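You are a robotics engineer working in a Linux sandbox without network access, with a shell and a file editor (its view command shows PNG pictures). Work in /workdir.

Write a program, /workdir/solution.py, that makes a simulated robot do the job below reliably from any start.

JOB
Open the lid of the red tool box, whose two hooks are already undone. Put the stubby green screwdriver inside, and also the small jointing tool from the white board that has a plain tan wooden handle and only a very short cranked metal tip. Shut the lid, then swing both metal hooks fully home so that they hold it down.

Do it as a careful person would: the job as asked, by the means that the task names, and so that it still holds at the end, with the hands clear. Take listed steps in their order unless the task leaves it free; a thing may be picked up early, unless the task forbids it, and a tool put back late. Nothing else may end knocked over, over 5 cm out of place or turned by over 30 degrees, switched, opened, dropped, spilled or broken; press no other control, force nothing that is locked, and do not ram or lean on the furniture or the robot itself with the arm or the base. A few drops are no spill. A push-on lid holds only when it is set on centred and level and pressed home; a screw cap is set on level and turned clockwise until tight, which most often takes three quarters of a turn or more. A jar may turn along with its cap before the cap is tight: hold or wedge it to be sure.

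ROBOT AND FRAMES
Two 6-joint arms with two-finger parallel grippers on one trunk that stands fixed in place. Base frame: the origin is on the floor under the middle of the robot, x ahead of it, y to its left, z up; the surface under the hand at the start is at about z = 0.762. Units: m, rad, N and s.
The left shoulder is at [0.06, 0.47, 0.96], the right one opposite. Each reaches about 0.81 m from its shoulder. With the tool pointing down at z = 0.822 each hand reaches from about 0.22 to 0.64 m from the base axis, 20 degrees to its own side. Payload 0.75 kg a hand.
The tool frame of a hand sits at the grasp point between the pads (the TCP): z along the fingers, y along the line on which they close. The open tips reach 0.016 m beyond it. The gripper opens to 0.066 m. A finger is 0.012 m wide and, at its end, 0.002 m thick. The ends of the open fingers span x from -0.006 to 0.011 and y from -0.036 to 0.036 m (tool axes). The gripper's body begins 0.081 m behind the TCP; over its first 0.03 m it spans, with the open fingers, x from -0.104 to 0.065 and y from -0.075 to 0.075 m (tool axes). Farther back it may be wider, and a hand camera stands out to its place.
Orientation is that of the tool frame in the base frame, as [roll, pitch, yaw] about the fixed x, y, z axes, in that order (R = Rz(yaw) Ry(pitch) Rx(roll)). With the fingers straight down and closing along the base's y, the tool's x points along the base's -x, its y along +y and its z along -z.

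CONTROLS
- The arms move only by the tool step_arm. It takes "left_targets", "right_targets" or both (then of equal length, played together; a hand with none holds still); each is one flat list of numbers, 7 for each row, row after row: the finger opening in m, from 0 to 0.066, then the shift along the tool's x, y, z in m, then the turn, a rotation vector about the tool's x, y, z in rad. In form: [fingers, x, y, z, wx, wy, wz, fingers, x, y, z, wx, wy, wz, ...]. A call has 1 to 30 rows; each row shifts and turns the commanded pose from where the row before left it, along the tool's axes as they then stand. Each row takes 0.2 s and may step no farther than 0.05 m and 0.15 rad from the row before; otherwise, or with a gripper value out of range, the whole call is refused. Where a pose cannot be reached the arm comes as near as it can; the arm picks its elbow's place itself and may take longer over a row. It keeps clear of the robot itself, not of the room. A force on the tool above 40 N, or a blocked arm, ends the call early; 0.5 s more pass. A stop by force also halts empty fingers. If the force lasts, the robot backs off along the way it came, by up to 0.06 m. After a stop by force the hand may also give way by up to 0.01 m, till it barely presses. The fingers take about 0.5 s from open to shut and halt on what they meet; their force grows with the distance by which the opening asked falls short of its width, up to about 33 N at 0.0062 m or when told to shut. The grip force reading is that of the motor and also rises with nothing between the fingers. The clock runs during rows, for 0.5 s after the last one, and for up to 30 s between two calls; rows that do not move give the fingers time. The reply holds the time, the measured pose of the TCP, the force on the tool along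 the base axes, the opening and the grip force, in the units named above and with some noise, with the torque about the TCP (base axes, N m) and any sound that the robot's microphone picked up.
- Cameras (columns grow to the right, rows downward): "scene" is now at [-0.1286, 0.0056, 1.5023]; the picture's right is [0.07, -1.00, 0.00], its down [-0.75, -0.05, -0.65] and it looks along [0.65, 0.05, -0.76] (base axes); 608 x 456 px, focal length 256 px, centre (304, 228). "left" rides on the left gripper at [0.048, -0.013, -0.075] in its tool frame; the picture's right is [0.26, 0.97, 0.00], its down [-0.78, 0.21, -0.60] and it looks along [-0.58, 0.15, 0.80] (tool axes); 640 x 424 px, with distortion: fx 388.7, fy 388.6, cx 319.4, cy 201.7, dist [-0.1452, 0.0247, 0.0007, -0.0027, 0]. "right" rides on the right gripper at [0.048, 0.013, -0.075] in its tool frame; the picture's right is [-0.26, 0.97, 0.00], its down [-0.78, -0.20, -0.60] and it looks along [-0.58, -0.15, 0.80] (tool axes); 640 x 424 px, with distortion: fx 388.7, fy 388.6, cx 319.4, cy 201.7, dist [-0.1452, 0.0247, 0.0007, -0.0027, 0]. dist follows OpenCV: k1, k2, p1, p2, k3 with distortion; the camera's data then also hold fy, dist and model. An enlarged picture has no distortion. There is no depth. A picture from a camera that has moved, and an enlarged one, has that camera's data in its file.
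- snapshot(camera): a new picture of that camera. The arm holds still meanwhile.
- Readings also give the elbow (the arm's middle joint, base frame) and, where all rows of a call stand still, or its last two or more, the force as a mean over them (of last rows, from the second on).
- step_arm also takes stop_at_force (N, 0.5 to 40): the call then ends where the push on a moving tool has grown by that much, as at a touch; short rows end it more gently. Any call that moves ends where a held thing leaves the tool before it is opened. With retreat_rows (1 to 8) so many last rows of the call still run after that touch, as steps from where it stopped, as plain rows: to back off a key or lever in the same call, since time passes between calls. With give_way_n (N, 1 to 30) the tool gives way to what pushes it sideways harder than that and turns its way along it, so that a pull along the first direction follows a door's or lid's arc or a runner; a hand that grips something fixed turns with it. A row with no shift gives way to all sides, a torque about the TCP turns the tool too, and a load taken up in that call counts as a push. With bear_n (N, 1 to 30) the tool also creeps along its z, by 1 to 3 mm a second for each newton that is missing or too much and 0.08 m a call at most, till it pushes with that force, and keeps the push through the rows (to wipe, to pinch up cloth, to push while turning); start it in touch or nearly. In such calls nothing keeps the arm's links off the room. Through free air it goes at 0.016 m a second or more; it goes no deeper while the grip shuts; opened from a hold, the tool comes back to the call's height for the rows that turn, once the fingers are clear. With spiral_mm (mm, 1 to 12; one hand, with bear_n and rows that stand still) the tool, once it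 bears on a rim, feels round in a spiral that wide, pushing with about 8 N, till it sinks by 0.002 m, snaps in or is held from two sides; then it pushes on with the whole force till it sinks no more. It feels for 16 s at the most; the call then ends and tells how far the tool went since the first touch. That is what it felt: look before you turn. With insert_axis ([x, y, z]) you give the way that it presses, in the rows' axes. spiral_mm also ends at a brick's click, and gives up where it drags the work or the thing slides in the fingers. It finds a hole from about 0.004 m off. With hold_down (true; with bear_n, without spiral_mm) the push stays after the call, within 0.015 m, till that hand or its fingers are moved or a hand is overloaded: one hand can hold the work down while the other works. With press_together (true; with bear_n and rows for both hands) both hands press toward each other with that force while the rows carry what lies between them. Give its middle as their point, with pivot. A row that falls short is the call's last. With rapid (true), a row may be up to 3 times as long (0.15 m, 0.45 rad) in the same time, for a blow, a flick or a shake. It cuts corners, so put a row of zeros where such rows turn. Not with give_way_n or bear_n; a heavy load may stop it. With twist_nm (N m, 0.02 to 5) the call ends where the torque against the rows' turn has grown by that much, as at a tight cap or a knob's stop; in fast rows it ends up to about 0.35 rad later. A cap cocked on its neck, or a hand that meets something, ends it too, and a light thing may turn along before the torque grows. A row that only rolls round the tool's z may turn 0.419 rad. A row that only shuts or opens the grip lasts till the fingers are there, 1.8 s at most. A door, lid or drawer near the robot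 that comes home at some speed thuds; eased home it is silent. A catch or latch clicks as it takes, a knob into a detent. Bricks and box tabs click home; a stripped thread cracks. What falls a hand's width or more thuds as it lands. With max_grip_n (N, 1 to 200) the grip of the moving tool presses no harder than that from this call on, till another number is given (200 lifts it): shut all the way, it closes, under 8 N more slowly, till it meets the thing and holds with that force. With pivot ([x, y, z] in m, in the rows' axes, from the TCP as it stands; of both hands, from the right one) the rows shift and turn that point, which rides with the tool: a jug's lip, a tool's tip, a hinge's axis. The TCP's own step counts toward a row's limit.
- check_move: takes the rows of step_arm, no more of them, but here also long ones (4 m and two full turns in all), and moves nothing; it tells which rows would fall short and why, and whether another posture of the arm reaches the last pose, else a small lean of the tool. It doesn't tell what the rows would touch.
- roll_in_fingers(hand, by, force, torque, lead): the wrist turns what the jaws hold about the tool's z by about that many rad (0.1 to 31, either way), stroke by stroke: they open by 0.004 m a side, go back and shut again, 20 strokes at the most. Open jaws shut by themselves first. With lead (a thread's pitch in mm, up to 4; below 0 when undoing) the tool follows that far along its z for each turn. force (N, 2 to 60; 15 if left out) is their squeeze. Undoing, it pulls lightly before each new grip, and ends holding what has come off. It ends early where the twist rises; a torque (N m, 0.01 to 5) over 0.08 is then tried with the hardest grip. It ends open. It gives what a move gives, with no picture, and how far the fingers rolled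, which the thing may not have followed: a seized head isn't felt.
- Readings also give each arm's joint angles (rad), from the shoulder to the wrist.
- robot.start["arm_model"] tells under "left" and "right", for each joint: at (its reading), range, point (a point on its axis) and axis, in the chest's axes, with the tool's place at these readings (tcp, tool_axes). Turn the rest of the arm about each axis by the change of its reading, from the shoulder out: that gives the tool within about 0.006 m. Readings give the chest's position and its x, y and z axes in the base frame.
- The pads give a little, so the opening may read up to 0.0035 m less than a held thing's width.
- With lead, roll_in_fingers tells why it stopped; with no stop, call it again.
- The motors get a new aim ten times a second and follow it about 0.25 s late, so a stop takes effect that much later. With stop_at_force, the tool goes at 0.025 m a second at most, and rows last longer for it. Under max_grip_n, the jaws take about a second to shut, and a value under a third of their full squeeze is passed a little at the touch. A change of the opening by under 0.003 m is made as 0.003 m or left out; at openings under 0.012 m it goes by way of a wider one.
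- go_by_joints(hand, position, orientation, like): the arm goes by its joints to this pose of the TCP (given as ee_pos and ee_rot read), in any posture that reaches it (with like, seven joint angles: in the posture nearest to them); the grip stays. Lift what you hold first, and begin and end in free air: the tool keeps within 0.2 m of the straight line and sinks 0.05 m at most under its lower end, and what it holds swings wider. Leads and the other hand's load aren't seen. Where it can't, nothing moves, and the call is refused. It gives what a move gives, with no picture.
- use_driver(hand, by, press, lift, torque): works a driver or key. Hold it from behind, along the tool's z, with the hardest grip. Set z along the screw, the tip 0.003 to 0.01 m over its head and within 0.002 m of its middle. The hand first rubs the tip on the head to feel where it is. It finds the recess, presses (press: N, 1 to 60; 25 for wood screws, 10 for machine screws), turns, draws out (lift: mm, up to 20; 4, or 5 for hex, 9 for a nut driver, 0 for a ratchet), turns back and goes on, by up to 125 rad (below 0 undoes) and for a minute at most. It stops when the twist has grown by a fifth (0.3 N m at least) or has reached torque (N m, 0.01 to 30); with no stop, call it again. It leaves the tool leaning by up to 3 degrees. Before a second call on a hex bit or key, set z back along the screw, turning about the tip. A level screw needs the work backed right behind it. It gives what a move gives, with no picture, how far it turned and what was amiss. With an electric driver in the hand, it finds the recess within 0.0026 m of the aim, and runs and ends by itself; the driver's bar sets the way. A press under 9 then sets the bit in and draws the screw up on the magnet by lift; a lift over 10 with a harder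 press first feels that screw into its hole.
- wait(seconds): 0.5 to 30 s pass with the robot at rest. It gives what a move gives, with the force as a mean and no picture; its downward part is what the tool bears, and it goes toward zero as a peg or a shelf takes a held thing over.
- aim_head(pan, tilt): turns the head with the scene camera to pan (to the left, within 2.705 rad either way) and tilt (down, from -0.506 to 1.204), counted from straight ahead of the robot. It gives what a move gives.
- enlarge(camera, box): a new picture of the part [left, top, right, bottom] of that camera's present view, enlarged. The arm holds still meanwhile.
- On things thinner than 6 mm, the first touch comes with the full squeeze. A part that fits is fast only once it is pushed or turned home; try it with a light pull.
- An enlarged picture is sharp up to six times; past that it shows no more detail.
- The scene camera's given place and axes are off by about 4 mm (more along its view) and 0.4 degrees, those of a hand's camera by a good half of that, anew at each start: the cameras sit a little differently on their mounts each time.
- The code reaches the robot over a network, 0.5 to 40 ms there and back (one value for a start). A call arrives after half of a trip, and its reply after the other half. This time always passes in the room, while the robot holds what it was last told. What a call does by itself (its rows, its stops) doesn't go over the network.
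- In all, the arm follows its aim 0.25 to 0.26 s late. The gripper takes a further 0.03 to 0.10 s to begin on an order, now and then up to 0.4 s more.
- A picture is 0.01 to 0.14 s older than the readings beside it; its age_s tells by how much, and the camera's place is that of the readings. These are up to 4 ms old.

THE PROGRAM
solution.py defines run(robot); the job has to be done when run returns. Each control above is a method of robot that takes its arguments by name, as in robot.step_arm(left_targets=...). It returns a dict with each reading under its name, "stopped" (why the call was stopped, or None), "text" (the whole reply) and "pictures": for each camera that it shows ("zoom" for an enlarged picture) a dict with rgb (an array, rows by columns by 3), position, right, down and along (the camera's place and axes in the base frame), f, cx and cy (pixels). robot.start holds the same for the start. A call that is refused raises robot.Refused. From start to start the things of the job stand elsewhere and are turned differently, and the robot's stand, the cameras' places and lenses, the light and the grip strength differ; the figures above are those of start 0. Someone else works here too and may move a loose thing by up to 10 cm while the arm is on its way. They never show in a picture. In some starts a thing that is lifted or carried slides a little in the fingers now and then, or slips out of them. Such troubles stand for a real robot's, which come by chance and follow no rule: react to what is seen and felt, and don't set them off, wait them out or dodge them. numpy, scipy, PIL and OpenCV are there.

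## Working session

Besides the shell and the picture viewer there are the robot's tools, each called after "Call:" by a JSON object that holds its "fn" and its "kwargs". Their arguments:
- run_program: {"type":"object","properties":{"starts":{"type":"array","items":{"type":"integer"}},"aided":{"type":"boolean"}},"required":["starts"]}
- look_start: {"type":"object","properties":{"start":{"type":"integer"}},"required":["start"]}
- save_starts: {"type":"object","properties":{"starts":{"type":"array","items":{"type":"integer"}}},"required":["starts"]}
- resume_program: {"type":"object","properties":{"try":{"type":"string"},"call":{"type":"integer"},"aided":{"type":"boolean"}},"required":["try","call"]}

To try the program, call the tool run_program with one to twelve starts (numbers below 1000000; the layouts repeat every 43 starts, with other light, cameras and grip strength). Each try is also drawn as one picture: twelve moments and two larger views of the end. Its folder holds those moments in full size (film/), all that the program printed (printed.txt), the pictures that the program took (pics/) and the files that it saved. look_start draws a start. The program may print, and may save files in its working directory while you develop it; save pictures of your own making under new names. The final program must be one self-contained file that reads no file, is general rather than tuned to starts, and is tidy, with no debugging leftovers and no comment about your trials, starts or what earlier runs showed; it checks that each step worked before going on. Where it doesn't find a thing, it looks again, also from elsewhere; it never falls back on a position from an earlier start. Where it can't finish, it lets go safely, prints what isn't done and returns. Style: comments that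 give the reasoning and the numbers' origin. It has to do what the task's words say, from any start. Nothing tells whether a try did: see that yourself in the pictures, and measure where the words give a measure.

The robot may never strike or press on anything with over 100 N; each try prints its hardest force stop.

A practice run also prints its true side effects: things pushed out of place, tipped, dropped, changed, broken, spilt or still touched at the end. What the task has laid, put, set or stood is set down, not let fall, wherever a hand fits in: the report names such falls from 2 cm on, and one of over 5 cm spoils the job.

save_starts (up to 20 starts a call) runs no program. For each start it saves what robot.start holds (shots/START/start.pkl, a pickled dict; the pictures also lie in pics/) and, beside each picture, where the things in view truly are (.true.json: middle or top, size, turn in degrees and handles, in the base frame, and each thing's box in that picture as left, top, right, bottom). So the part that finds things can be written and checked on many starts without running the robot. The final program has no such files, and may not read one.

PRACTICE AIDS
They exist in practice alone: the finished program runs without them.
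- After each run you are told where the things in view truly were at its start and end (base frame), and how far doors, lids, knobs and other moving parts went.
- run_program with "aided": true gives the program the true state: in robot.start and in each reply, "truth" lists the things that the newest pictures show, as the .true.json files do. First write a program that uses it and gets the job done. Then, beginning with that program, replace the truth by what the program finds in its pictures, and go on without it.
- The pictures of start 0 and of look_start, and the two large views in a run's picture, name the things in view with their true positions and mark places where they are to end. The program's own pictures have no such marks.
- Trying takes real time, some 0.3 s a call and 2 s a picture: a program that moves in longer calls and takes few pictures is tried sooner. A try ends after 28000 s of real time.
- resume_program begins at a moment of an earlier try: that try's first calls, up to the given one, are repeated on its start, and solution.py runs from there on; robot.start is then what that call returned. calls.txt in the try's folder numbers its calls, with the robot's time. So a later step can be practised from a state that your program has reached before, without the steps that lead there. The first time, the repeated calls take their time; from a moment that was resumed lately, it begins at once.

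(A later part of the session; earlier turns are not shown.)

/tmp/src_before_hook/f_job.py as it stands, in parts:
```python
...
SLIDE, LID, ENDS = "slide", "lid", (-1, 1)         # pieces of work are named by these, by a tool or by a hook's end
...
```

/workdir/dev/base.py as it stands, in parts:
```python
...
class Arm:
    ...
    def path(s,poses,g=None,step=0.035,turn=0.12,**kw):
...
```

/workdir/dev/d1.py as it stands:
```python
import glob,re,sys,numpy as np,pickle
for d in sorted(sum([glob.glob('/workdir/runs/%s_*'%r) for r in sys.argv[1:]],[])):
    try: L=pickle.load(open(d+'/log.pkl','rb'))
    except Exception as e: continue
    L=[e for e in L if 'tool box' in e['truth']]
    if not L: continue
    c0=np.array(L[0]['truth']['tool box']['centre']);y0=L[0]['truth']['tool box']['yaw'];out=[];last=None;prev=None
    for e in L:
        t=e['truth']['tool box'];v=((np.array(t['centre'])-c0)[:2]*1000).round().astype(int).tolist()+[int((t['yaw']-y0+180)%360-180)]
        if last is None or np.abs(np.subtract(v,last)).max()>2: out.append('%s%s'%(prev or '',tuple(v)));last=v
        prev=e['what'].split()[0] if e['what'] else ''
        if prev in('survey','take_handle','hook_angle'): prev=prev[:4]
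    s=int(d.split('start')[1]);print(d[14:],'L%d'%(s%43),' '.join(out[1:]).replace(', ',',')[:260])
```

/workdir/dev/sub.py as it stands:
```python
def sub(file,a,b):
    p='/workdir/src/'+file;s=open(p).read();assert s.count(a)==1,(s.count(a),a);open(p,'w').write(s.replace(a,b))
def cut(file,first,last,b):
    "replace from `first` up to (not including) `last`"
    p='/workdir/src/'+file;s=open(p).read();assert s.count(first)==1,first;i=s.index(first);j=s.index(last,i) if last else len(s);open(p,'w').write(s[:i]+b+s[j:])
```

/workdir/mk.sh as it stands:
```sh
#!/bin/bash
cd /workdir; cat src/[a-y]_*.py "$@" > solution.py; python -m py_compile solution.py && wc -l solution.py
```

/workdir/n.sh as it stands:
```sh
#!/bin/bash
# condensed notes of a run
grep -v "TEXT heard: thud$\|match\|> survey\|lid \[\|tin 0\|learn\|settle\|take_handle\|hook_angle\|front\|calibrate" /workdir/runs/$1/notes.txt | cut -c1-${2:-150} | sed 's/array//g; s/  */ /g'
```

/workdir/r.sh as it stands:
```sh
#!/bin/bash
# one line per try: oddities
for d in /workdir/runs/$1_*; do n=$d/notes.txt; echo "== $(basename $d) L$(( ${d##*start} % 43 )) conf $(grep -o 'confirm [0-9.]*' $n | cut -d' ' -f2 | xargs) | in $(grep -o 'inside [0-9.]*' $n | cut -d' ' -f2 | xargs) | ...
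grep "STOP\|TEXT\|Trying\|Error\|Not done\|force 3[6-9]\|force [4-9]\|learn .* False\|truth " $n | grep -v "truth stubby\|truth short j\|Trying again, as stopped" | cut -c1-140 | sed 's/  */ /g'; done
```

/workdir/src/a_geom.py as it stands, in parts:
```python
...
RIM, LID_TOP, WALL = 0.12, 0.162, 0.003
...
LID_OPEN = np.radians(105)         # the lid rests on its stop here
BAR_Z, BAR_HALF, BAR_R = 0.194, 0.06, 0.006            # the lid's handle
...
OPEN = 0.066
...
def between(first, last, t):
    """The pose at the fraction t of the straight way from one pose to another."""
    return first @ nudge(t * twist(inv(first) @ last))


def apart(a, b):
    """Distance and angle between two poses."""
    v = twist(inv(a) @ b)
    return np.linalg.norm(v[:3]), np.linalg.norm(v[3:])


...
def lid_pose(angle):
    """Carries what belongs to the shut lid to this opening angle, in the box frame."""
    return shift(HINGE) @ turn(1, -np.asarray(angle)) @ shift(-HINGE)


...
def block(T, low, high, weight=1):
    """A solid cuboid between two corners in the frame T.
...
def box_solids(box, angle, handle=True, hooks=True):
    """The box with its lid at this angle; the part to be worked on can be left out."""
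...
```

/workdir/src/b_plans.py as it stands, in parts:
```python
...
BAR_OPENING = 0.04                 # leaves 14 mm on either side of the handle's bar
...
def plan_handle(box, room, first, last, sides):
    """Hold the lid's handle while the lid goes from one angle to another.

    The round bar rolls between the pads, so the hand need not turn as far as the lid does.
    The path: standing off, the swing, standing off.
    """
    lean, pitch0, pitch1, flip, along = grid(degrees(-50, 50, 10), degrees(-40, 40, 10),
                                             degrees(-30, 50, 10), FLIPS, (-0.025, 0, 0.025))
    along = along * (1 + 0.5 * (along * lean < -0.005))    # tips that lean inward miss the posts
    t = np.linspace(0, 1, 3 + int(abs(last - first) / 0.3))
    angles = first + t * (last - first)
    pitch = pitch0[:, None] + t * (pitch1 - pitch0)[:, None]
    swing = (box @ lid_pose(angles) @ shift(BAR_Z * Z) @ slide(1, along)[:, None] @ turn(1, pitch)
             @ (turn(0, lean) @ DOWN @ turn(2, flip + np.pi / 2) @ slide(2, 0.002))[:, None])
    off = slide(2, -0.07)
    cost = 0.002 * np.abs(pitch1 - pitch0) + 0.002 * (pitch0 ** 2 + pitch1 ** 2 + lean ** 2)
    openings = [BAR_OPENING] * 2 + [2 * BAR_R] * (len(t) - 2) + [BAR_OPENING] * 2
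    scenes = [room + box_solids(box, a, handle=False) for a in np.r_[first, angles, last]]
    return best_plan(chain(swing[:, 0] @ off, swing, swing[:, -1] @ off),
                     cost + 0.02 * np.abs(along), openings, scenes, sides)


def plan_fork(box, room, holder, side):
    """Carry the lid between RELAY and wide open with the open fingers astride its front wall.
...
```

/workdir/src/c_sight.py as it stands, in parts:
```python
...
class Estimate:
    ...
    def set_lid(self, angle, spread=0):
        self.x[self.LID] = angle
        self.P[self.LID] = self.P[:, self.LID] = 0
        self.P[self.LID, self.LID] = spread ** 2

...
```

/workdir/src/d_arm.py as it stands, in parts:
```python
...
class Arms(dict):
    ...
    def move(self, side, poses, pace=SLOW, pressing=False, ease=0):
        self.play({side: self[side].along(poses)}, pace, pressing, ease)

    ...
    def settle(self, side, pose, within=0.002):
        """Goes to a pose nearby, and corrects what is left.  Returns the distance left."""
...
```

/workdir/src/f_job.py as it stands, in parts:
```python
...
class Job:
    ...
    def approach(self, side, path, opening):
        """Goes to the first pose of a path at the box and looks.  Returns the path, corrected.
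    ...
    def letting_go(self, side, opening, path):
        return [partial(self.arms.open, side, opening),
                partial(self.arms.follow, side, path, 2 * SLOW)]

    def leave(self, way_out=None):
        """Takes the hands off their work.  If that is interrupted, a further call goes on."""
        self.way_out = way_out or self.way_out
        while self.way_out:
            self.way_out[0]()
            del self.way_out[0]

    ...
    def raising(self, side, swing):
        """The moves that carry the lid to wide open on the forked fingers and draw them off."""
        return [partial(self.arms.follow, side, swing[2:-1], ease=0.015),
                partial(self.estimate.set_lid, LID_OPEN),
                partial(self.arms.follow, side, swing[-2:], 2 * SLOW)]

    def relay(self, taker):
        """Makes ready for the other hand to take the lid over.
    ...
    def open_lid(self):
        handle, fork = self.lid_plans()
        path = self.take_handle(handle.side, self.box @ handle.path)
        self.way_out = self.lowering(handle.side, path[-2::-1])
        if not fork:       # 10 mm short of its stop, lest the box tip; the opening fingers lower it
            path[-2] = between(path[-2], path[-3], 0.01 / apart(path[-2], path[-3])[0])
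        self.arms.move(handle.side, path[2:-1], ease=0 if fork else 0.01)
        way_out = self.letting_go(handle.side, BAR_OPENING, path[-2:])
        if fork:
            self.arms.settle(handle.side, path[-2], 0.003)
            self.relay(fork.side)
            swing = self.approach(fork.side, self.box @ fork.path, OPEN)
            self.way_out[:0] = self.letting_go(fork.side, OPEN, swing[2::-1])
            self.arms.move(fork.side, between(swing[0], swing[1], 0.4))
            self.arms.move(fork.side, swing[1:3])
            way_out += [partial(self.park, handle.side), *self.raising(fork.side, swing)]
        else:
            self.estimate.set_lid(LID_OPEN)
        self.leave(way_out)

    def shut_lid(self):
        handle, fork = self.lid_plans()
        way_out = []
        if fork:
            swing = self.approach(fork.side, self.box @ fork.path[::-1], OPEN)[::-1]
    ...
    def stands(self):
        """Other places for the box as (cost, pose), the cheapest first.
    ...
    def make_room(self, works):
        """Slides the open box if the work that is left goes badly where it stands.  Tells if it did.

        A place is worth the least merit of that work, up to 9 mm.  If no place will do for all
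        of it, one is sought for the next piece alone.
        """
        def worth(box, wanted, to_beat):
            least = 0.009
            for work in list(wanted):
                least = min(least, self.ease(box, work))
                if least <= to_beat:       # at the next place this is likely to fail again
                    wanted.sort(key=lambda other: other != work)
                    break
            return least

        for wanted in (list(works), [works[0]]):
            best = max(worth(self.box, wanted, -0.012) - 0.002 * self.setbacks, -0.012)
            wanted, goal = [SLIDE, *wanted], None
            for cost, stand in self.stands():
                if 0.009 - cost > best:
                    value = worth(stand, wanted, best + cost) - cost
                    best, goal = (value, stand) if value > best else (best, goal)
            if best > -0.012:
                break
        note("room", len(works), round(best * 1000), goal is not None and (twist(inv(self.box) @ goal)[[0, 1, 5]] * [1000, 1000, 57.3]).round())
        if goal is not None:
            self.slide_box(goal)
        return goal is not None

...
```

```bash
cd /workdir/dev; python - <<'E'
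from sub import *
sub('b_plans.py','''    scenes = [room + box_solids(box, a, handle=False) for a in np.r_[first, angles, last]]
''','''    scenes = [room + box_solids(box, a, handle=False) for a in np.r_[first, angles, last]]
    # An open finger that meets both a post and the lid jams between them.
    for step, angle in (1, first), (-2, last):
        scenes[step] += [block(box @ lid_pose(angle), (-0.01, end * (BAR_HALF - 0.013), LID_TOP),
                               (0.01, end * (BAR_HALF + 0.01), BAR_Z + 0.01), 4) for end in ENDS]
''')
cut('f_job.py','''        if not fork:       # 10 mm short''','''        self.leave(way_out)

    def shut_lid''','''        if fork:
            self.arms.move(handle.side, path[2:-1])
            self.arms.settle(handle.side, path[-2], 0.003)
            self.relay(fork.side)
            swing = self.approach(fork.side, self.box @ fork.path, OPEN)
            self.way_out[:0] = self.letting_go(fork.side, OPEN, swing[2::-1])
            self.arms.move(fork.side, between(swing[0], swing[1], 0.4))
            self.arms.move(fork.side, swing[1:3])
            self.leave([*self.letting_go(handle.side, BAR_OPENING, path[-2:]),
                        partial(self.park, handle.side), *self.raising(fork.side, swing)])
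        else:              # 10 mm short of its stop, lest the box tip; the opening fingers lower it
            short = between(path[-2], path[-3], 0.01 / apart(path[-2], path[-3])[0])
            self.arms.move(handle.side, [*path[2:-2], short], ease=0.01)
            self.estimate.set_lid(LID_OPEN)
            self.leave(self.letting_go(handle.side, BAR_OPENING, np.array([short, *path[-2:]])))
''')
E
cat sub.py; sed -n '/def open_lid/,/def shut_lid/p' ../src/f_job.py
```

```text
def sub(file,a,b):
    p='/workdir/src/'+file;s=open(p).read();assert s.count(a)==1,(s.count(a),a);open(p,'w').write(s.replace(a,b))
def cut(file,first,last,b):
    "replace from `first` up to (not including) `last`"
    p='/workdir/src/'+file;s=open(p).read();assert s.count(first)==1,first;i=s.index(first);j=s.index(last,i) if last else len(s);open(p,'w').write(s[:i]+b+s[j:])
    def open_lid(self):
        handle, fork = self.lid_plans()
        path = self.take_handle(handle.side, self.box @ handle.path)
        self.way_out = self.lowering(handle.side, path[-2::-1])
        if fork:
            self.arms.move(handle.side, path[2:-1])
            self.arms.settle(handle.side, path[-2], 0.003)
            self.relay(fork.side)
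            swing = self.approach(fork.side, self.box @ fork.path, OPEN)
            self.way_out[:0] = self.letting_go(fork.side, OPEN, swing[2::-1])
            self.arms.move(fork.side, between(swing[0], swing[1], 0.4))
            self.arms.move(fork.side, swing[1:3])
            self.leave([*self.letting_go(handle.side, BAR_OPENING, path[-2:]),
                        partial(self.park, handle.side), *self.raising(fork.side, swing)])
        else:              # 10 mm short of its stop, lest the box tip; the opening fingers lower it
            short = between(path[-2], path[-3], 0.01 / apart(path[-2], path[-3])[0])
            self.arms.move(handle.side, [*path[2:-2], short], ease=0.01)
            self.estimate.set_lid(LID_OPEN)
            self.leave(self.letting_go(handle.side, BAR_OPENING, np.array([short, *path[-2:]])))
        self.leave(way_out)

    def shut_lid(self):
```

```bash
cd /workdir/dev; python - <<'E'
from sub import *
sub('f_job.py','''np.array([short, *path[-2:]])))
        self.leave(way_out)
''','''np.array([short, *path[-2:]])))
''')
sub('f_job.py','''        """Slides the open box if the work that is left goes badly where it stands.  Tells if it did.

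        A place is worth the least merit of that work, up to 9 mm.  If no place will do for all
        of it, one is sought for the next piece alone.
        """
        def worth(box, wanted, to_beat):
            least = 0.009
''','''        """Slides the open box if it is astray or stands badly for the work left.  Tells if it did.

        A place is worth the least merit of that work, up to 9 mm.  If no place will do for all
        of it, one is sought for the next piece alone.
        """
        def worth(box, wanted, to_beat):
            far, turned = apart(self.home, box)
            least = -0.011 if far > 0.045 or turned > np.radians(28) else 0.009
''')
E
export OMP_NUM_THREADS=1; python g4.py 0 "[0,13,15,20,21,25,34,35,31,3,7,19]" > /tmp/a0 & python g4.py 1 "[0,13,15,20,21,25,34,35,31,3,7,19]" > /tmp/a1; wait; sort -n /tmp/a0 /tmp/a1
```

```text
 0 B   8 alone l m  8 y  -1 lean -20 pitch  10  55 lid   9   2 post  28  20  29
 3 A  10 fork  l m 10 y -36 lean  50 pitch -10  -3 lid  10   5 post  13  -3   8
 7 A  10 fork  l m 10 y -36 lean  50 pitch -20  -3 lid   7   5 post  11  -4   8
13 B   8 alone r m  8 y  26 lean  30 pitch -10  55 lid   8   2 post  16  14  14
15 B  17 fork  r m 22 y   1 lean  20 pitch   0  27 lid  14  14 post  34  27  34
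19 A   8 fork  l m  8 y -36 lean  50 pitch -20  -3 lid   7   5 post  11  -4   8
20 B   9 alone r m  9 y -25 lean  10 pitch   0  65 lid  11   3 post  17   7  14
21 B  10 alone r m 10 y  25 lean -10 pitch   0  55 lid  12   3 post  21  12  18
25 B   9 alone r m  9 y  -0 lean -10 pitch  20  55 lid   7   3 post  38  33  36
31 A   8 fork  l m 18 y -36 lean  40 pitch -20   7 lid  10  10 post  13   0  13
34 B   9 alone r m  9 y -25 lean  10 pitch   0  55 lid  11   3 post  17   7  12
35 B  12 fork  r m 22 y   1 lean  20 pitch   0  27 lid  14  14 post  34  27  34
```

```bash
cd /workdir; ./mk.sh dev/z_log.py
```

```text
2071 solution.py
```

Call:
{"fn": "run_program", "kwargs": {"starts": [230,250,210,213,214,215,219,220,221,222,223,225], "aided": true}}

```text
start 230: the program ran to its end; ended at 438 s after 155 calls; force stops 0; side effects: none; picture: runs/033_start230/film.png
truly, at the start (base frame, m): tool box lid middle [0.405, -0.068, 0.915], turned to -0.0 degrees (shut 0.0, open 105.0); stubby screwdriver middle [0.38, 0.31, 0.939], turned -90.0 degrees; tool box middle [0.404, -0.068, 0.822], turned 103.0 degrees; short jointer middle [0.674, -0.333, 0.792], turned 67.0 degrees; lid middle [0.38, 0.31, 0.921], turned -90.0 degrees; emulsion tin middle [0.38, 0.31, 0.84], turned -90.0 degrees
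truly, at the end (base frame, m): tool box lid middle [0.402, -0.075, 0.915], turned to -0.0 degrees (shut 0.0, open 105.0); tool box middle [0.402, -0.075, 0.822], turned 102.0 degrees; right tool box hook middle [0.48, 0.063, 0.889], turned to 0.0 degrees (shut 0.0, open 80.0); left tool box hook middle [0.528, -0.17, 0.889], turned to 0.0 degrees (shut 0.0, open 80.0); lid middle [0.38, 0.31, 0.921], turned -90.0 degrees; emulsion tin middle [0.38, 0.31, 0.84], turned -90.0 degrees
truly, parts that move: tool box lid turns from 0 (shut) to 105 (open) degrees: -0 at the start, -0 to 105 on the way, -0 at the end; right tool box hook turns from 0 (shut) to 80 (open) degrees: 50.2 at the start, -0 to 51.8 on the way, 0 at the end; left tool box hook turns from 0 (shut) to 80 (open) degrees: 50.3 at the start, -0 to 51.7 on the way, 0 at the end
Both tools are in the box; the lid is shut and both hooks are home.

start 250: the program ran to its end; ended at 426 s after 153 calls; force stops 0; side effects: none; picture: runs/033_start250/film.png
truly, at the start (base frame, m): tool box lid middle [0.419, -0.084, 0.915], turned to -0.0 degrees (shut 0.0, open 105.0); stubby screwdriver middle [0.38, 0.31, 0.939], turned -90.0 degrees; tool box middle [0.419, -0.084, 0.822], turned 101.0 degrees; short jointer middle [0.674, -0.333, 0.792], turned 67.0 degrees; lid middle [0.38, 0.31, 0.921], turned -90.0 degrees; emulsion tin middle [0.38, 0.31, 0.84], turned -90.0 degrees
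truly, at the end (base frame, m): tool box lid middle [0.416, -0.09, 0.915], turned to -0.0 degrees (shut 0.0, open 105.0); tool box middle [0.416, -0.09, 0.822], turned 100.0 degrees; right tool box hook middle [0.497, 0.046, 0.889], turned to 0.0 degrees (shut 0.0, open 80.0); left tool box hook middle [0.54, -0.188, 0.889], turned to 0.0 degrees (shut 0.0, open 80.0); lid middle [0.38, 0.31, 0.921], turned -90.0 degrees; emulsion tin middle [0.38, 0.31, 0.84], turned -90.0 degrees
truly, parts that move: tool box lid turns from 0 (shut) to 105 (open) degrees: -0 at the start, -0 to 105 on the way, -0 at the end; right tool box hook turns from 0 (shut) to 80 (open) degrees: 50.3 at the start, -0 to 51.7 on the way, 0 at the end; left tool box hook turns from 0 (shut) to 80 (open) degrees: 50.1 at the start, -0 to 51.5 on the way, 0 at the end
Both tools are in the box; the lid is shut and both hooks are home.

start 210: the program ran to its end; ended at 658 s after 257 calls; force stops 0; side effects: none; picture: runs/033_start210/film.png
truly, at the start (base frame, m): tool box lid middle [0.373, -0.072, 0.915], turned to -0.0 degrees (shut 0.0, open 105.0); stubby screwdriver middle [0.38, 0.26, 0.939], turned -90.0 degrees; tool box middle [0.373, -0.072, 0.822], turned -89.0 degrees; short jointer middle [0.674, -0.383, 0.792], turned 67.0 degrees; right tool box hook middle [0.272, -0.217, 0.869], turned to 50.3 degrees (shut 0.0, open 80.0); left tool box hook middle [0.265, 0.068, 0.869], turned to 50.3 degrees (shut 0.0, open 80.0); lid middle [0.38, 0.26, 0.921], turned -90.0 degrees; emulsion tin middle [0.38, 0.26, 0.84], turned -90.0 degrees; tan rag middle [0.563, -0.164, 0.765], its own corners [[0.588, -0.072, 0.769], [0.509, -0.194, 0.763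], [0.59, -0.252, 0.767], [0.51, -0.132, 0.763]], 62% lying open
truly, at the end (base frame, m): tool box lid middle [0.356, -0.078, 0.915], turned to -0.0 degrees (shut 0.0, open 105.0); tool box middle [0.356, -0.078, 0.822], turned -96.0 degrees; right tool box hook middle [0.24, -0.185, 0.889], turned to 0.0 degrees (shut 0.0, open 80.0); left tool box hook middle [0.266, 0.051, 0.889], turned to 0.0 degrees (shut 0.0, open 80.0); lid middle [0.38, 0.26, 0.921], turned -90.0 degrees
truly, parts that move: tool box lid turns from 0 (shut) to 105 (open) degrees: -0 at the start, -0 to 105 on the way, -0 at the end; right tool box hook turns from 0 (shut) to 80 (open) degrees: 50.3 at the start, -0 to 52.6 on the way, 0 at the end; left tool box hook turns from 0 (shut) to 80 (open) degrees: 50.3 at the start, -0 to 52.2 on the way, 0 at the end; safety drawer slides from 0 (shut) to 330 (open) mm: 0 at the start, 0 to 0 on the way, 0 at the end
Trying again, as stopped in row 5 (right hand): the held thing left the tool; the commanded pose is now the measured one.
Both tools are in the box; the lid is shut and both hooks are home.

start 213: the program ran to its end; ended at 402 s after 152 calls; force stops 0; side effects: none; picture: runs/033_start213/film.png
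truly, at the start (base frame, m): tool box lid middle [0.39, 0.016, 0.915], turned to -0.0 degrees (shut 0.0, open 105.0); stubby screwdriver middle [0.38, 0.41, 0.939], turned -90.0 degrees; tool box middle [0.39, 0.016, 0.822], turned -79.0 degrees; short jointer middle [0.674, -0.233, 0.792], turned 67.0 degrees; right tool box hook middle [0.316, -0.145, 0.869], turned to 50.3 degrees (shut 0.0, open 80.0); left tool box hook middle [0.259, 0.135, 0.869], turned to 50.3 degrees (shut 0.0, open 80.0); lid middle [0.38, 0.41, 0.921], turned -90.0 degrees; emulsion tin middle [0.38, 0.41, 0.84], turned -90.0 degrees
truly, at the end (base frame, m): tool box lid middle [0.392, 0.014, 0.915], turned to -0.0 degrees (shut 0.0, open 105.0); tool box middle [0.393, 0.014, 0.822], turned -79.0 degrees; right tool box hook middle [0.314, -0.123, 0.889], turned to 0.0 degrees (shut 0.0, open 80.0); left tool box hook middle [0.267, 0.11, 0.889], turned to 0.0 degrees (shut 0.0, open 80.0); lid middle [0.38, 0.41, 0.921], turned -90.0 degrees; emulsion tin middle [0.38, 0.41, 0.84], turned -90.0 degrees
truly, parts that move: tool box lid turns from 0 (shut) to 105 (open) degrees: -0 at the start, -0 to 105 on the way, -0 at the end; right tool box hook turns from 0 (shut) to 80 (open) degrees: 50.3 at the start, -0 to 52 on the way, 0 at the end; left tool box hook turns from 0 (shut) to 80 (open) degrees: 50.3 at the start, -0 to 52 on the way, 0 at the end; safety drawer slides from 0 (shut) to 330 (open) mm: 0 at the start, 0 to 0 on the way, 0 at the end
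Both tools are in the box; the lid is shut and both hooks are home.

start 214: the program ran to its end; ended at 618 s after 234 calls; force stops 0; side effects: none; picture: runs/033_start214/film.png
truly, at the start (base frame, m): tool box lid middle [0.347, -0.074, 0.915], turned to -0.0 degrees (shut 0.0, open 105.0); stubby screwdriver middle [0.38, 0.31, 0.939], turned -90.0 degrees; tool box middle [0.347, -0.074, 0.822], turned -96.0 degrees; short jointer middle [0.674, -0.333, 0.792], turned 67.0 degrees; right tool box hook middle [0.229, -0.205, 0.869], turned to 50.3 degrees (shut 0.0, open 80.0); left tool box hook middle [0.258, 0.078, 0.869], turned to 50.3 degrees (shut 0.0, open 80.0); lid middle [0.38, 0.31, 0.921], turned -90.0 degrees; emulsion tin middle [0.38, 0.31, 0.84], turned -90.0 degrees; tan rag middle [0.563, -0.114, 0.765], its own corners [[0.588, -0.022, 0.769], [0.509, -0.144, 0.763], [0.59, -0.202, 0.767], [0.51, -0.082, 0.763]], 62% lying open
truly, at the end (base frame, m): tool box lid middle [0.356, -0.067, 0.915], turned to -0.0 degrees (shut 0.0, open 105.0); tool box middle [0.357, -0.067, 0.822], turned -95.0 degrees; right tool box hook middle [0.243, -0.177, 0.889], turned to 0.0 degrees (shut 0.0, open 80.0); left tool box hook middle [0.263, 0.06, 0.889], turned to 0.0 degrees (shut 0.0, open 80.0); lid middle [0.38, 0.31, 0.921], turned -90.0 degrees; emulsion tin middle [0.38, 0.31, 0.84], turned -90.0 degrees
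truly, parts that move: tool box lid turns from 0 (shut) to 105 (open) degrees: -0 at the start, -0 to 105 on the way, -0 at the end; right tool box hook turns from 0 (shut) to 80 (open) degrees: 50.3 at the start, -0 to 54.7 on the way, 0 at the end; left tool box hook turns from 0 (shut) to 80 (open) degrees: 50.3 at the start, -0 to 52 on the way, 0 at the end; safety drawer slides from 0 (shut) to 330 (open) mm: 0 at the start, 0 to 0 on the way, 0 at the end
Both tools are in the box; the lid is shut and both hooks are home.

start 215: the program ran to its end; ended at 453 s after 162 calls; force stops 0; side effects: none; picture: runs/033_start215/film.png
truly, at the start (base frame, m): tool box lid middle [0.407, 0.034, 0.915], turned to -0.0 degrees (shut 0.0, open 105.0); stubby screwdriver middle [0.38, 0.41, 0.939], turned -90.0 degrees; tool box middle [0.407, 0.034, 0.822], turned 73.0 degrees; short jointer middle [0.674, -0.233, 0.792], turned 67.0 degrees; lid middle [0.38, 0.41, 0.921], turned -90.0 degrees; emulsion tin middle [0.38, 0.41, 0.84], turned -90.0 degrees
truly, at the end (base frame, m): tool box lid middle [0.405, 0.039, 0.915], turned to -0.0 degrees (shut 0.0, open 105.0); tool box middle [0.404, 0.039, 0.822], turned 79.0 degrees; right tool box hook middle [0.53, 0.136, 0.889], turned to 0.0 degrees (shut 0.0, open 80.0); left tool box hook middle [0.484, -0.098, 0.889], turned to 0.0 degrees (shut 0.0, open 80.0); lid middle [0.38, 0.41, 0.921], turned -90.0 degrees; emulsion tin middle [0.38, 0.41, 0.84], turned -90.0 degrees
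truly, parts that move: tool box lid turns from 0 (shut) to 105 (open) degrees: -0 at the start, -0 to 105 on the way, -0 at the end; right tool box hook turns from 0 (shut) to 80 (open) degrees: 50.6 at the start, -0 to 51.8 on the way, 0 at the end; left tool box hook turns from 0 (shut) to 80 (open) degrees: 50.6 at the start, -0 to 51.7 on the way, 0 at the end
Both tools are in the box; the lid is shut and both hooks are home.

start 219: the program ran to its end; ended at 542 s after 208 calls; force stops 0; side effects: none; picture: runs/033_start219/film.png
truly, at the start (base frame, m): tool box lid middle [0.388, -0.139, 0.915], turned to -0.0 degrees (shut 0.0, open 105.0); stubby screwdriver middle [0.38, 0.21, 0.939], turned -90.0 degrees; tool box middle [0.388, -0.139, 0.822], turned 69.0 degrees; short jointer middle [0.674, -0.433, 0.792], turned 67.0 degrees; left tool box hook middle [0.433, -0.31, 0.869], turned to 50.3 degrees (shut 0.0, open 80.0); lid middle [0.38, 0.21, 0.921], turned -90.0 degrees; emulsion tin middle [0.38, 0.21, 0.84], turned -90.0 degrees; tan rag middle [0.563, -0.214, 0.765], its own corners [[0.588, -0.122, 0.769], [0.509, -0.244, 0.763], [0.59, -0.302, 0.767], [0.51, -0.182, 0.763]], 62% lying open
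truly, at the end (base frame, m): tool box lid middle [0.37, -0.143, 0.915], turned to -0.0 degrees (shut 0.0, open 105.0); tool box middle [0.37, -0.143, 0.822], turned 80.0 degrees; right tool box hook middle [0.494, -0.044, 0.889], turned to 0.0 degrees (shut 0.0, open 80.0); left tool box hook middle [0.451, -0.279, 0.889], turned to 0.0 degrees (shut 0.0, open 80.0); lid middle [0.38, 0.21, 0.921], turned -90.0 degrees
truly, parts that move: tool box lid turns from 0 (shut) to 105 (open) degrees: -0 at the start, -0 to 105 on the way, -0 at the end; left tool box hook turns from 0 (shut) to 80 (open) degrees: 50.3 at the start, -0 to 53.3 on the way, 0 at the end; right tool box hook turns from 0 (shut) to 80 (open) degrees: 50.3 at the start, -0 to 52.9 on the way, 0 at the end; safety drawer slides from 0 (shut) to 330 (open) mm: 0 at the start, 0 to 0 on the way, 0 at the end
Trying again, as stopped in row 3 (right hand): the held thing left the tool; the commanded pose is now the measured one.
Both tools are in the box; the lid is shut and both hooks are home.

start 220: the program ran to its end; ended at 443 s after 170 calls; force stops 0; side effects: none; picture: runs/033_start220/film.png
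truly, at the start (base frame, m): tool box lid middle [0.358, -0.041, 0.915], turned to -0.0 degrees (shut 0.0, open 105.0); stubby screwdriver middle [0.38, 0.31, 0.939], turned -90.0 degrees; tool box middle [0.358, -0.041, 0.822], turned -107.0 degrees; short jointer middle [0.674, -0.333, 0.792], turned 67.0 degrees; right tool box hook middle [0.217, -0.147, 0.869], turned to 50.3 degrees (shut 0.0, open 80.0); left tool box hook middle [0.299, 0.126, 0.869], turned to 50.3 degrees (shut 0.0, open 80.0); lid middle [0.38, 0.31, 0.921], turned -90.0 degrees; emulsion tin middle [0.38, 0.31, 0.84], turned -90.0 degrees; tan rag middle [0.563, -0.114, 0.765], its own corners [[0.588, -0.022, 0.769], [0.509, -0.144, 0.763], [0.59, -0.202, 0.767], [0.51, -0.082, 0.763]], 62% lying open
truly, at the end (base frame, m): tool box lid middle [0.363, -0.047, 0.915], turned to -0.0 degrees (shut 0.0, open 105.0); tool box middle [0.364, -0.047, 0.822], turned -107.0 degrees; right tool box hook middle [0.229, -0.13, 0.889], turned to 0.0 degrees (shut 0.0, open 80.0); left tool box hook middle [0.298, 0.097, 0.889], turned to 0.0 degrees (shut 0.0, open 80.0); lid middle [0.38, 0.31, 0.921], turned -90.0 degrees; emulsion tin middle [0.38, 0.31, 0.84], turned -90.0 degrees
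truly, parts that move: tool box lid turns from 0 (shut) to 105 (open) degrees: -0 at the start, -0 to 105 on the way, -0 at the end; right tool box hook turns from 0 (shut) to 80 (open) degrees: 50.3 at the start, -0 to 51.7 on the way, 0 at the end; left tool box hook turns from 0 (shut) to 80 (open) degrees: 50.3 at the start, -0 to 51.6 on the way, 0 at the end; safety drawer slides from 0 (shut) to 330 (open) mm: 0 at the start, 0 to 0 on the way, 0 at the end
Trying again, as stopped in row 5 (left hand): the held thing left the tool; the commanded pose is now the measured one.
Both tools are in the box; the lid is shut and both hooks are home.

start 221: the program ran to its end; ended at 468 s after 166 calls; force stops 0; side effects: none; picture: runs/033_start221/film.png
truly, at the start (base frame, m): tool box lid middle [0.415, -0.211, 0.915], turned to -0.0 degrees (shut 0.0, open 105.0); stubby screwdriver middle [0.43, 0.16, 0.939], turned -90.0 degrees; tool box middle [0.415, -0.211, 0.822], turned 127.0 degrees; short jointer middle [0.724, -0.483, 0.792], turned 67.0 degrees; lid middle [0.43, 0.16, 0.921], turned -90.0 degrees; emulsion tin middle [0.43, 0.16, 0.84], turned -90.0 degrees
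truly, at the end (base frame, m): tool box lid middle [0.378, -0.212, 0.915], turned to -0.0 degrees (shut 0.0, open 105.0); tool box middle [0.377, -0.212, 0.822], turned 113.0 degrees; right tool box hook middle [0.427, -0.062, 0.889], turned to 0.0 degrees (shut 0.0, open 80.0); left tool box hook middle [0.52, -0.281, 0.889], turned to 0.0 degrees (shut 0.0, open 80.0)
truly, parts that move: tool box lid turns from 0 (shut) to 105 (open) degrees: -0 at the start, -0 to 105 on the way, -0 at the end; left tool box hook turns from 0 (shut) to 80 (open) degrees: 50.2 at the start, -0 to 51.8 on the way, 0 at the end; right tool box hook turns from 0 (shut) to 80 (open) degrees: 50.4 at the start, -0 to 52.2 on the way, 0 at the end; safety drawer slides from 0 (shut) to 330 (open) mm: 0 at the start, 0 to 0 on the way, 0 at the end; fixings drawer slides from 0 (shut) to 330 (open) mm: 0 at the start, 0 to 0 on the way, 0 at the end
Both tools are in the box; the lid is shut and both hooks are home.

start 222: the program ran to its end; ended at 402 s after 153 calls; force stops 0; side effects: none; picture: runs/033_start222/film.png
truly, at the start (base frame, m): tool box lid middle [0.378, -0.105, 0.915], turned to -0.0 degrees (shut 0.0, open 105.0); stubby screwdriver middle [0.38, 0.31, 0.939], turned -90.0 degrees; tool box middle [0.378, -0.105, 0.822], turned -95.0 degrees; short jointer middle [0.674, -0.333, 0.792], turned 67.0 degrees; right tool box hook middle [0.261, -0.238, 0.869], turned to 50.3 degrees (shut 0.0, open 80.0); left tool box hook middle [0.287, 0.046, 0.869], turned to 50.3 degrees (shut 0.0, open 80.0); lid middle [0.38, 0.31, 0.921], turned -90.0 degrees; emulsion tin middle [0.38, 0.31, 0.84], turned -90.0 degrees
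truly, at the end (base frame, m): tool box lid middle [0.39, -0.1, 0.915], turned to -0.0 degrees (shut 0.0, open 105.0); tool box middle [0.39, -0.1, 0.822], turned -96.0 degrees; right tool box hook middle [0.275, -0.208, 0.889], turned to 0.0 degrees (shut 0.0, open 80.0); left tool box hook middle [0.298, 0.029, 0.889], turned to 0.0 degrees (shut 0.0, open 80.0); lid middle [0.38, 0.31, 0.921], turned -90.0 degrees; emulsion tin middle [0.38, 0.31, 0.84], turned -90.0 degrees
truly, parts that move: tool box lid turns from 0 (shut) to 105 (open) degrees: -0 at the start, -0 to 105 on the way, -0 at the end; right tool box hook turns from 0 (shut) to 80 (open) degrees: 50.3 at the start, -0 to 52 on the way, 0 at the end; left tool box hook turns from 0 (shut) to 80 (open) degrees: 50.3 at the start, -0 to 51.9 on the way, 0 at the end; safety drawer slides from 0 (shut) to 330 (open) mm: 0 at the start, 0 to 0 on the way, 0 at the end
Both tools are in the box; the lid is shut and both hooks are home.

start 223: the program ran to its end; ended at 465 s after 173 calls; force stops 0; side effects: none; picture: runs/033_start223/film.png
truly, at the start (base frame, m): tool box lid middle [0.377, -0.083, 0.915], turned to -0.0 degrees (shut 0.0, open 105.0); stubby screwdriver middle [0.38, 0.31, 0.939], turned -90.0 degrees; tool box middle [0.377, -0.083, 0.822], turned -92.0 degrees; short jointer middle [0.674, -0.333, 0.792], turned 67.0 degrees; right tool box hook middle [0.268, -0.222, 0.869], turned to 50.3 degrees (shut 0.0, open 80.0); left tool box hook middle [0.277, 0.063, 0.869], turned to 50.3 degrees (shut 0.0, open 80.0); lid middle [0.38, 0.31, 0.921], turned -90.0 degrees; emulsion tin middle [0.38, 0.31, 0.84], turned -90.0 degrees; tan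 rag middle [0.563, -0.114, 0.765], its own corners [[0.588, -0.022, 0.769], [0.509, -0.144, 0.763], [0.59, -0.202, 0.767], [0.51, -0.082, 0.763]], 62% lying open
truly, at the end (base frame, m): tool box lid middle [0.381, -0.078, 0.915], turned to -0.0 degrees (shut 0.0, open 105.0); tool box middle [0.381, -0.078, 0.822], turned -92.0 degrees; right tool box hook middle [0.273, -0.193, 0.889], turned to 0.0 degrees (shut 0.0, open 80.0); left tool box hook middle [0.281, 0.045, 0.889], turned to 0.0 degrees (shut 0.0, open 80.0); lid middle [0.38, 0.31, 0.921], turned -90.0 degrees; emulsion tin middle [0.38, 0.31, 0.84], turned -90.0 degrees
truly, parts that move: tool box lid turns from 0 (shut) to 105 (open) degrees: -0 at the start, -0 to 105 on the way, -0 at the end; right tool box hook turns from 0 (shut) to 80 (open) degrees: 50.3 at the start, -0 to 52 on the way, 0 at the end; left tool box hook turns from 0 (shut) to 80 (open) degrees: 50.3 at the start, -0 to 51.9 on the way, 0 at the end; safety drawer slides from 0 (shut) to 330 (open) mm: 0 at the start, 0 to 0 on the way, 0 at the end
Trying again, as the jointer is not where it was.
Both tools are in the box; the lid is shut and both hooks are home.

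start 225: the program ran to its end; ended at 493 s after 169 calls; force stops 0; side effects: none; picture: runs/033_start225/film.png
truly, at the start (base frame, m): tool box lid middle [0.376, 0.058, 0.915], turned to -0.0 degrees (shut 0.0, open 105.0); stubby screwdriver middle [0.38, 0.36, 0.939], turned -90.0 degrees; tool box middle [0.376, 0.058, 0.822], turned 51.0 degrees; short jointer middle [0.674, -0.283, 0.792], turned 67.0 degrees; lid middle [0.38, 0.36, 0.921], turned -90.0 degrees; emulsion tin middle [0.38, 0.36, 0.84], turned -90.0 degrees
truly, at the end (base frame, m): tool box lid middle [0.377, 0.041, 0.915], turned to -0.0 degrees (shut 0.0, open 105.0); tool box middle [0.377, 0.041, 0.822], turned 74.0 degrees; right tool box hook middle [0.51, 0.128, 0.889], turned to 0.0 degrees (shut 0.0, open 80.0); left tool box hook middle [0.445, -0.101, 0.889], turned to 0.0 degrees (shut 0.0, open 80.0); lid middle [0.38, 0.361, 0.921], turned -90.0 degrees; emulsion tin middle [0.38, 0.36, 0.84], turned -90.0 degrees
truly, parts that move: tool box lid turns from 0 (shut) to 105 (open) degrees: -0 at the start, -0 to 105 on the way, -0 at the end; right tool box hook turns from 0 (shut) to 80 (open) degrees: 50.3 at the start, -0 to 54.2 on the way, 0 at the end; left tool box hook turns from 0 (shut) to 80 (open) degrees: 50.3 at the start, -0 to 51.9 on the way, 0 at the end; safety drawer slides from 0 (shut) to 330 (open) mm: 0 at the start, 0 to 0 on the way, 0 at the end
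Both tools are in the box; the lid is shut and both hooks are home.
```

```bash
cd /workdir; ./r.sh 033 | grep -v "learn .* False\|truth tool box \[\|truth tan" | cut -c1-170; python dev/d1.py 033
```

```text
== 033_start210 L38 conf 0.77 0.7 0.66 0.46 0.48 0.46 0.26 0.4 | in 0.9 0.39 | spotmin 0.47 | room 9 9 7 9 | hook 0.6 0.29 1;0.54 0.22 1; cpu 162
[92] STOPPED stopped in row 5 (right hand): the held thing left the tool; the commanded pose is now the measured one
[228] TEXT heard: thud
== 033_start213 L41 conf 0.79 0.7 | in 0.94 0.55 | spotmin 0.47 | room 9 9 9 | hook 0.64 0.28 1;0.46 0.24 1; cpu 106
== 033_start214 L42 conf 0.65 0.7 0.51 0.51 0.28 0.44 0.59 0.53 0.33 | in 0.83 0.44 | spotmin 0.47 | room 9 9 9 | hook 0.6 0.29 1;0.51 0.22 1; cpu 137
== 033_start215 L0 conf 0.8 0.72 | in 0.87 0.58 | spotmin 0.42 | room 2 9 9 9 | hook 0.49 0.27 -1;0.44 0.29 1; cpu 151
== 033_start219 L4 conf 0.74 0.29 0.68 0.68 | in 0.8 0.75 | spotmin 0.41 | room 2 9 9 7 9 | hook 0.5 0.25 1;0.56 0.37 -3; cpu 183
[120] STOPPED stopped in row 3 (right hand): the held thing left the tool; the commanded pose is now the measured one
[177] TEXT heard: thud
== 033_start220 L5 conf 0.73 0.68 0.7 | in 0.88 0.52 | spotmin 0.45 | room 9 7 9 9 | hook 0.56 0.32 1;0.6 0.27 1; cpu 133
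[63] STOPPED stopped in row 5 (left hand): the held thing left the tool; the commanded pose is now the measured one
== 033_start221 L6 conf 0.85 0.69 | in 0.57 0.7 | spotmin 0.44 | room 1 9 9 9 | hook 0.5 0.3 3;0.51 0.24 1; cpu 210
[103] truth pointing jointer [0.831, -0.522, 0.792] -> [0.834, -0.534, 0.792] 39.0
[103] truth tongue trowel [0.897, -0.416, 0.799] -> [0.9, -0.423, 0.799] 64.0
[136] TEXT heard: thud
== 033_start222 L7 conf 0.77 0.59 | in 0.87 0.54 | spotmin 0.42 | room 8 8 8 | hook 0.62 0.26 1;0.49 0.17 1; cpu 108
[39] force 37
== 033_start223 L8 conf 0.66 0.7 0.66 | in 0.87 0.53 | spotmin 0.29 | room 9 9 7 9 | hook 0.61 0.29 1;0.49 0.21 1; cpu 135
[84] Trying again, as the jointer is not where it was.
== 033_start225 L10 conf 0.78 0.29 0.69 | in 0.88 0.56 | spotmin 0.46 | room 1 7 9 9 | hook 0.53 0.23 2;0.43 0.3 1; cpu 473
== 033_start230 L15 conf 0.76 0.68 | in 0.9 0.52 | spotmin 0.48 | room 6 6 9 | hook 0.41 0.25 1;0.49 0.26 0; cpu 154
== 033_start250 L35 conf 0.77 0.69 | in 0.92 0.46 | spotmin 0.39 | room 5 5 9 | hook 0.39 0.25 0;0.51 0.27 0; cpu 156
033_start210 L38 take(-19,-6,-7) shut_hook(-18,-11,-6) shut_hook(-17,-6,-7)
033_start213 L41 take(3,-1,0) shut_hook(4,-6,1) shut_hook(3,-2,0)
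033_start214 L42 take(4,5,1) shut_hook(6,1,2) shut_hook(10,7,1)
033_start215 L0 take(-4,3,0) slide_box(-1,4,6)
033_start219 L4 take(-7,2,1) slide_box(-18,-2,11) shut_hook(-19,1,11) shut_hook(-18,-4,11)
033_start220 L5 take(3,-3,0) shut_hook(5,-7,0)
033_start221 L6 slide_box(-40,4,-13) shut_hook(-38,-1,-14)
033_start222 L7 take(6,3,-1) shut_hook(10,0,0) shut_hook(12,5,-1)
033_start223 L8 take(2,3,0)
033_start225 L10 take(5,-12,-4) slide_box(1,-15,24)
033_start230 L15 take(-3,-3,0) shut_hook(-2,-7,-1)
033_start250 L35 take(-3,-3,0) shut_hook(-3,-6,-1)
```

```bash
cd /workdir; ./n.sh 033_start210 150 | sed -n '1,200p' | grep -v "settle\|lower\|> survey\|tin " | sed -n 14,75p; echo; grep -v "^.*shut_hook" runs/033_start210/trace.txt | cut -c1-110 | tail -32
```

```text
[65] > put
[66] truth stubby screwdriver [0.381, 0.261, 1.01] -> [0.411, -0.001, 0.945] -26.0
[70] truth stubby screwdriver [0.41, 0.0, 0.942] -> [0.412, 0.001, 0.795] -26.0
[73] truth stubby screwdriver [0.408, 0.0, 0.791] -> [0.414, -0.001, 0.782] -26.0
[77] inside 0.9 [0.402 0.009 0.782 5.826 0. ]
[80] room 4 9 False
[80] > stow jointer
[80] > pick jointer
[82] spot 0.62 [ 0.647 -0.39 0.793 1.11 0. ] [ 1.4 1.1 -0.2]
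[84] spot 0.52 [ 0.649 -0.388 0.793 1.098 0. ] [ 2.7 -0.5 0.1]
[86] spot 0.48 [ 0.649 -0.388 0.793 1.095 0. ] [-0.2 0.4 -0.1]
[91] grip jointer 0.0239
[92] STOPPED stopped in row 5 (right hand): the held thing left the tool; the commanded pose is now the measured one
[92] Trying again, as stopped in row 5 (right hand): the held thing left the tool; the commanded pose is now the measured one.
[97] > find jointer
[105] confirm 0.66 [ 0.653 -0.394 0.793 1.129 0. ] 0.7927 20.0
[108] room 4 7 False
[108] > stow jointer
[108] > pick jointer
[110] spot 0.61 [ 0.651 -0.395 0.793 1.137 0. ] [-1.6 1.4 -0.3]
[112] spot 0.51 [ 0.653 -0.393 0.793 1.133 0. ] [ 2.4 -1.2 0.2]
[114] spot 0.47 [ 0.651 -0.394 0.793 1.116 0. ] [-1.4 0.7 -0.1]
[118] grip jointer 0.0238
[119] truth short jointer [0.677, -0.387, 0.792] -> [0.675, -0.389, 0.857] 68.0
[119] > put
[120] truth short jointer [0.675, -0.389, 0.857] -> [0.403, -0.11, 0.933] 97.0
[123] truth short jointer [0.398, -0.108, 0.931] -> [0.402, -0.108, 0.784] 96.0
[124] truth short jointer [0.402, -0.108, 0.784] -> [0.396, -0.107, 0.781] 97.0
[130] inside 0.39 [ 0.411 -0.134 0.778 1.924 0. ]
[130] > find jointer
[134] confirm 0.46 [ 0.38 -0.129 0.778 1.657 0. ] 0.7745 54.0
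[198] confirm 0.48 [ 0.382 -0.127 0.778 1.64 0. ] 0.7727 54.0
[200] confirm 0.46 [ 0.38 -0.128 0.778 1.627 0. ] 0.7742 54.0
[203] confirm 0.26 [0.378 0.129 0.793 0.422 1. ] 0.8048 48.0
[206] confirm 0.4 [ 0.378 -0.149 0.778 4.63 0. ] 0.7867 35.0
[209] room 3 9 False
[209] > shut_lid
[224] truth stubby screwdriver [0.413, -0.001, 0.782] -> [0.398, -0.009, 0.782] -33.0
[224] truth tool box [0.374, -0.072, 0.822] -> [0.35, -0.076, 0.822] -95.0
[224] truth short jointer [0.396, -0.107, 0.778] -> [0.368, -0.113, 0.778] 90.0
[225] truth short jointer [0.368, -0.113, 0.778] -> [0.362, -0.113, 0.778] 90.0
[232] > shut_hook -1
[240] hook pressed [-1.294 5.299 -2.267]
[244] hook -1 0.6 0.29 1
[246] > shut_hook 1
[252] hook pressed [-0.571 -5.456 -3.307]
[255] hook 1 0.54 0.22 1
[257] Both tools are in the box; the lid is shut and both hooks are home.
[257] cpu 162

36 take_handle 1 l [375.2 -37.5 958.2] box [373 -72 822] -89.0 lid -0.0 [50.3, 50.3]
37 take_handle 18 l [412.8 -37.3 991.8] box [374 -72 822] -89.0 lid 23.7 [50.4, 50.4]
38 take_handle 3 l [418.1 -36.9 993.7] box [374 -72 822] -89.0 lid 26.8 [50.4, 50.4]
39 take_handle 23 r [ 281.1 -246.1 1003.1] box [374 -72 822] -89.0 lid 27.4 [50.5, 50.5]
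41 take_handle 6 r [ 305.1 -245.1  988.7] box [374 -72 822] -89.0 lid 27.6 [50.5, 50.5]
42 take_handle 16 r [ 346.1 -243.5  982.6] box [374 -72 822] -89.0 lid 27.8 [50.6, 50.6]
43 take_handle 1 l [425.3 -33.9 994.5] box [374 -72 822] -89.0 lid 25.8 [50.6, 50.6]
44 take_handle 5 l [ 441.7   23.3 1033.8] box [374 -72 822] -89.0 lid 25.9 [50.7, 50.7]
45 take_handle 21 l [ 282.5  545.4 1156.1] box [374 -72 822] -89.0 lid 26.3 [50.7, 50.7]
46 take_handle 23 r [ 359.4 -240.8 1000.2] box [374 -72 822] -89.0 lid 33.8 [50.8, 50.8]
47 take_handle 23 r [ 376.2 -237.8 1015.7] box [374 -72 822] -89.0 lid 42.1 [50.9, 50.9]
48 take_handle 22 r [ 467.3 -230.3 1051.6] box [374 -72 822] -89.0 lid 73.0 [51.0, 51.0]
49 take_handle 22 r [ 547.9 -227.  1037.6] box [374 -72 822] -89.0 lid 105.0 [51.1, 51.1]
50 take_handle 4 r [ 532.8 -227.2 1095. ] box [374 -72 822] -89.0 lid 105.0 [51.1, 51.1]
210 shut_lid 16 r [ 532.6 -228.9 1098.1] box [374 -72 822] -89.0 lid 105.0 [51.1, 51.1]
212 shut_lid 4 r [ 537.8 -227.8 1071.4] box [374 -72 822] -89.0 lid 105.0 [51.1, 51.1]
213 shut_lid 30 r [ 417.8 -232.9 1041. ] box [374 -72 822] -89.0 lid 60.7 [51.2, 51.2]
214 shut_lid 29 r [ 362.7 -240.1 1002.8] box [374 -72 822] -89.0 lid 35.6 [51.3, 51.3]
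215 shut_lid 29 r [ 344.9 -244.7  982.5] box [374 -72 822] -89.0 lid 25.8 [51.4, 51.4]
216 shut_lid 3 r [ 345.1 -244.3  982.1] box [374 -72 822] -89.0 lid 25.7 [51.5, 51.5]
217 take_handle 1 l [ 279.1  545.5 1158.8] box [374 -72 822] -89.0 lid 25.7 [51.5, 51.5]
218 take_handle 22 l [ 431.8   15.3 1040.8] box [374 -72 822] -89.0 lid 25.5 [51.6, 51.6]
220 take_handle 6 l [ 418.7  -13.3 1008.6] box [374 -72 822] -89.0 lid 25.5 [51.6, 51.6]
221 take_handle 4 l [416.4 -36.3 994.6] box [374 -72 822] -89.0 lid 25.5 [51.6, 51.6]
222 take_handle 3 l [415.4 -34.8 992. ] box [374 -72 822] -89.0 lid 25.5 [51.7, 51.7]
223 take_handle 1 l [414.7 -34.1 988.5] box [374 -72 822] -89.0 lid 25.5 [51.7, 51.7]
224 take_handle 21 r [ 284.2 -251.2  999.9] box [350 -76 822] -95.0 lid 29.1 [51.8, 51.8]
225 take_handle 22 r [ 278.2 -541.9 1158.3] box [346 -75 822] -95.0 lid 33.8 [52.3, 52.0]
226 take_handle 26 l [375.3 -38.6 966.7] box [350 -76 822] -96.0 lid 12.1 [52.4, 52.1]
227 take_handle 26 l [367.1 -39.4 952.7] box [354 -78 822] -96.0 lid 3.3 [52.5, 52.2]
228 take_handle 1 l [371.6 -38.2 954.8] box [354 -78 822] -96.0 lid -0.0 [52.6, 52.2]
229 take_handle 5 l [ 372.    20.1 1002. ] box [354 -78 822] -96.0 lid -0.0 [52.6, 52.2]
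```

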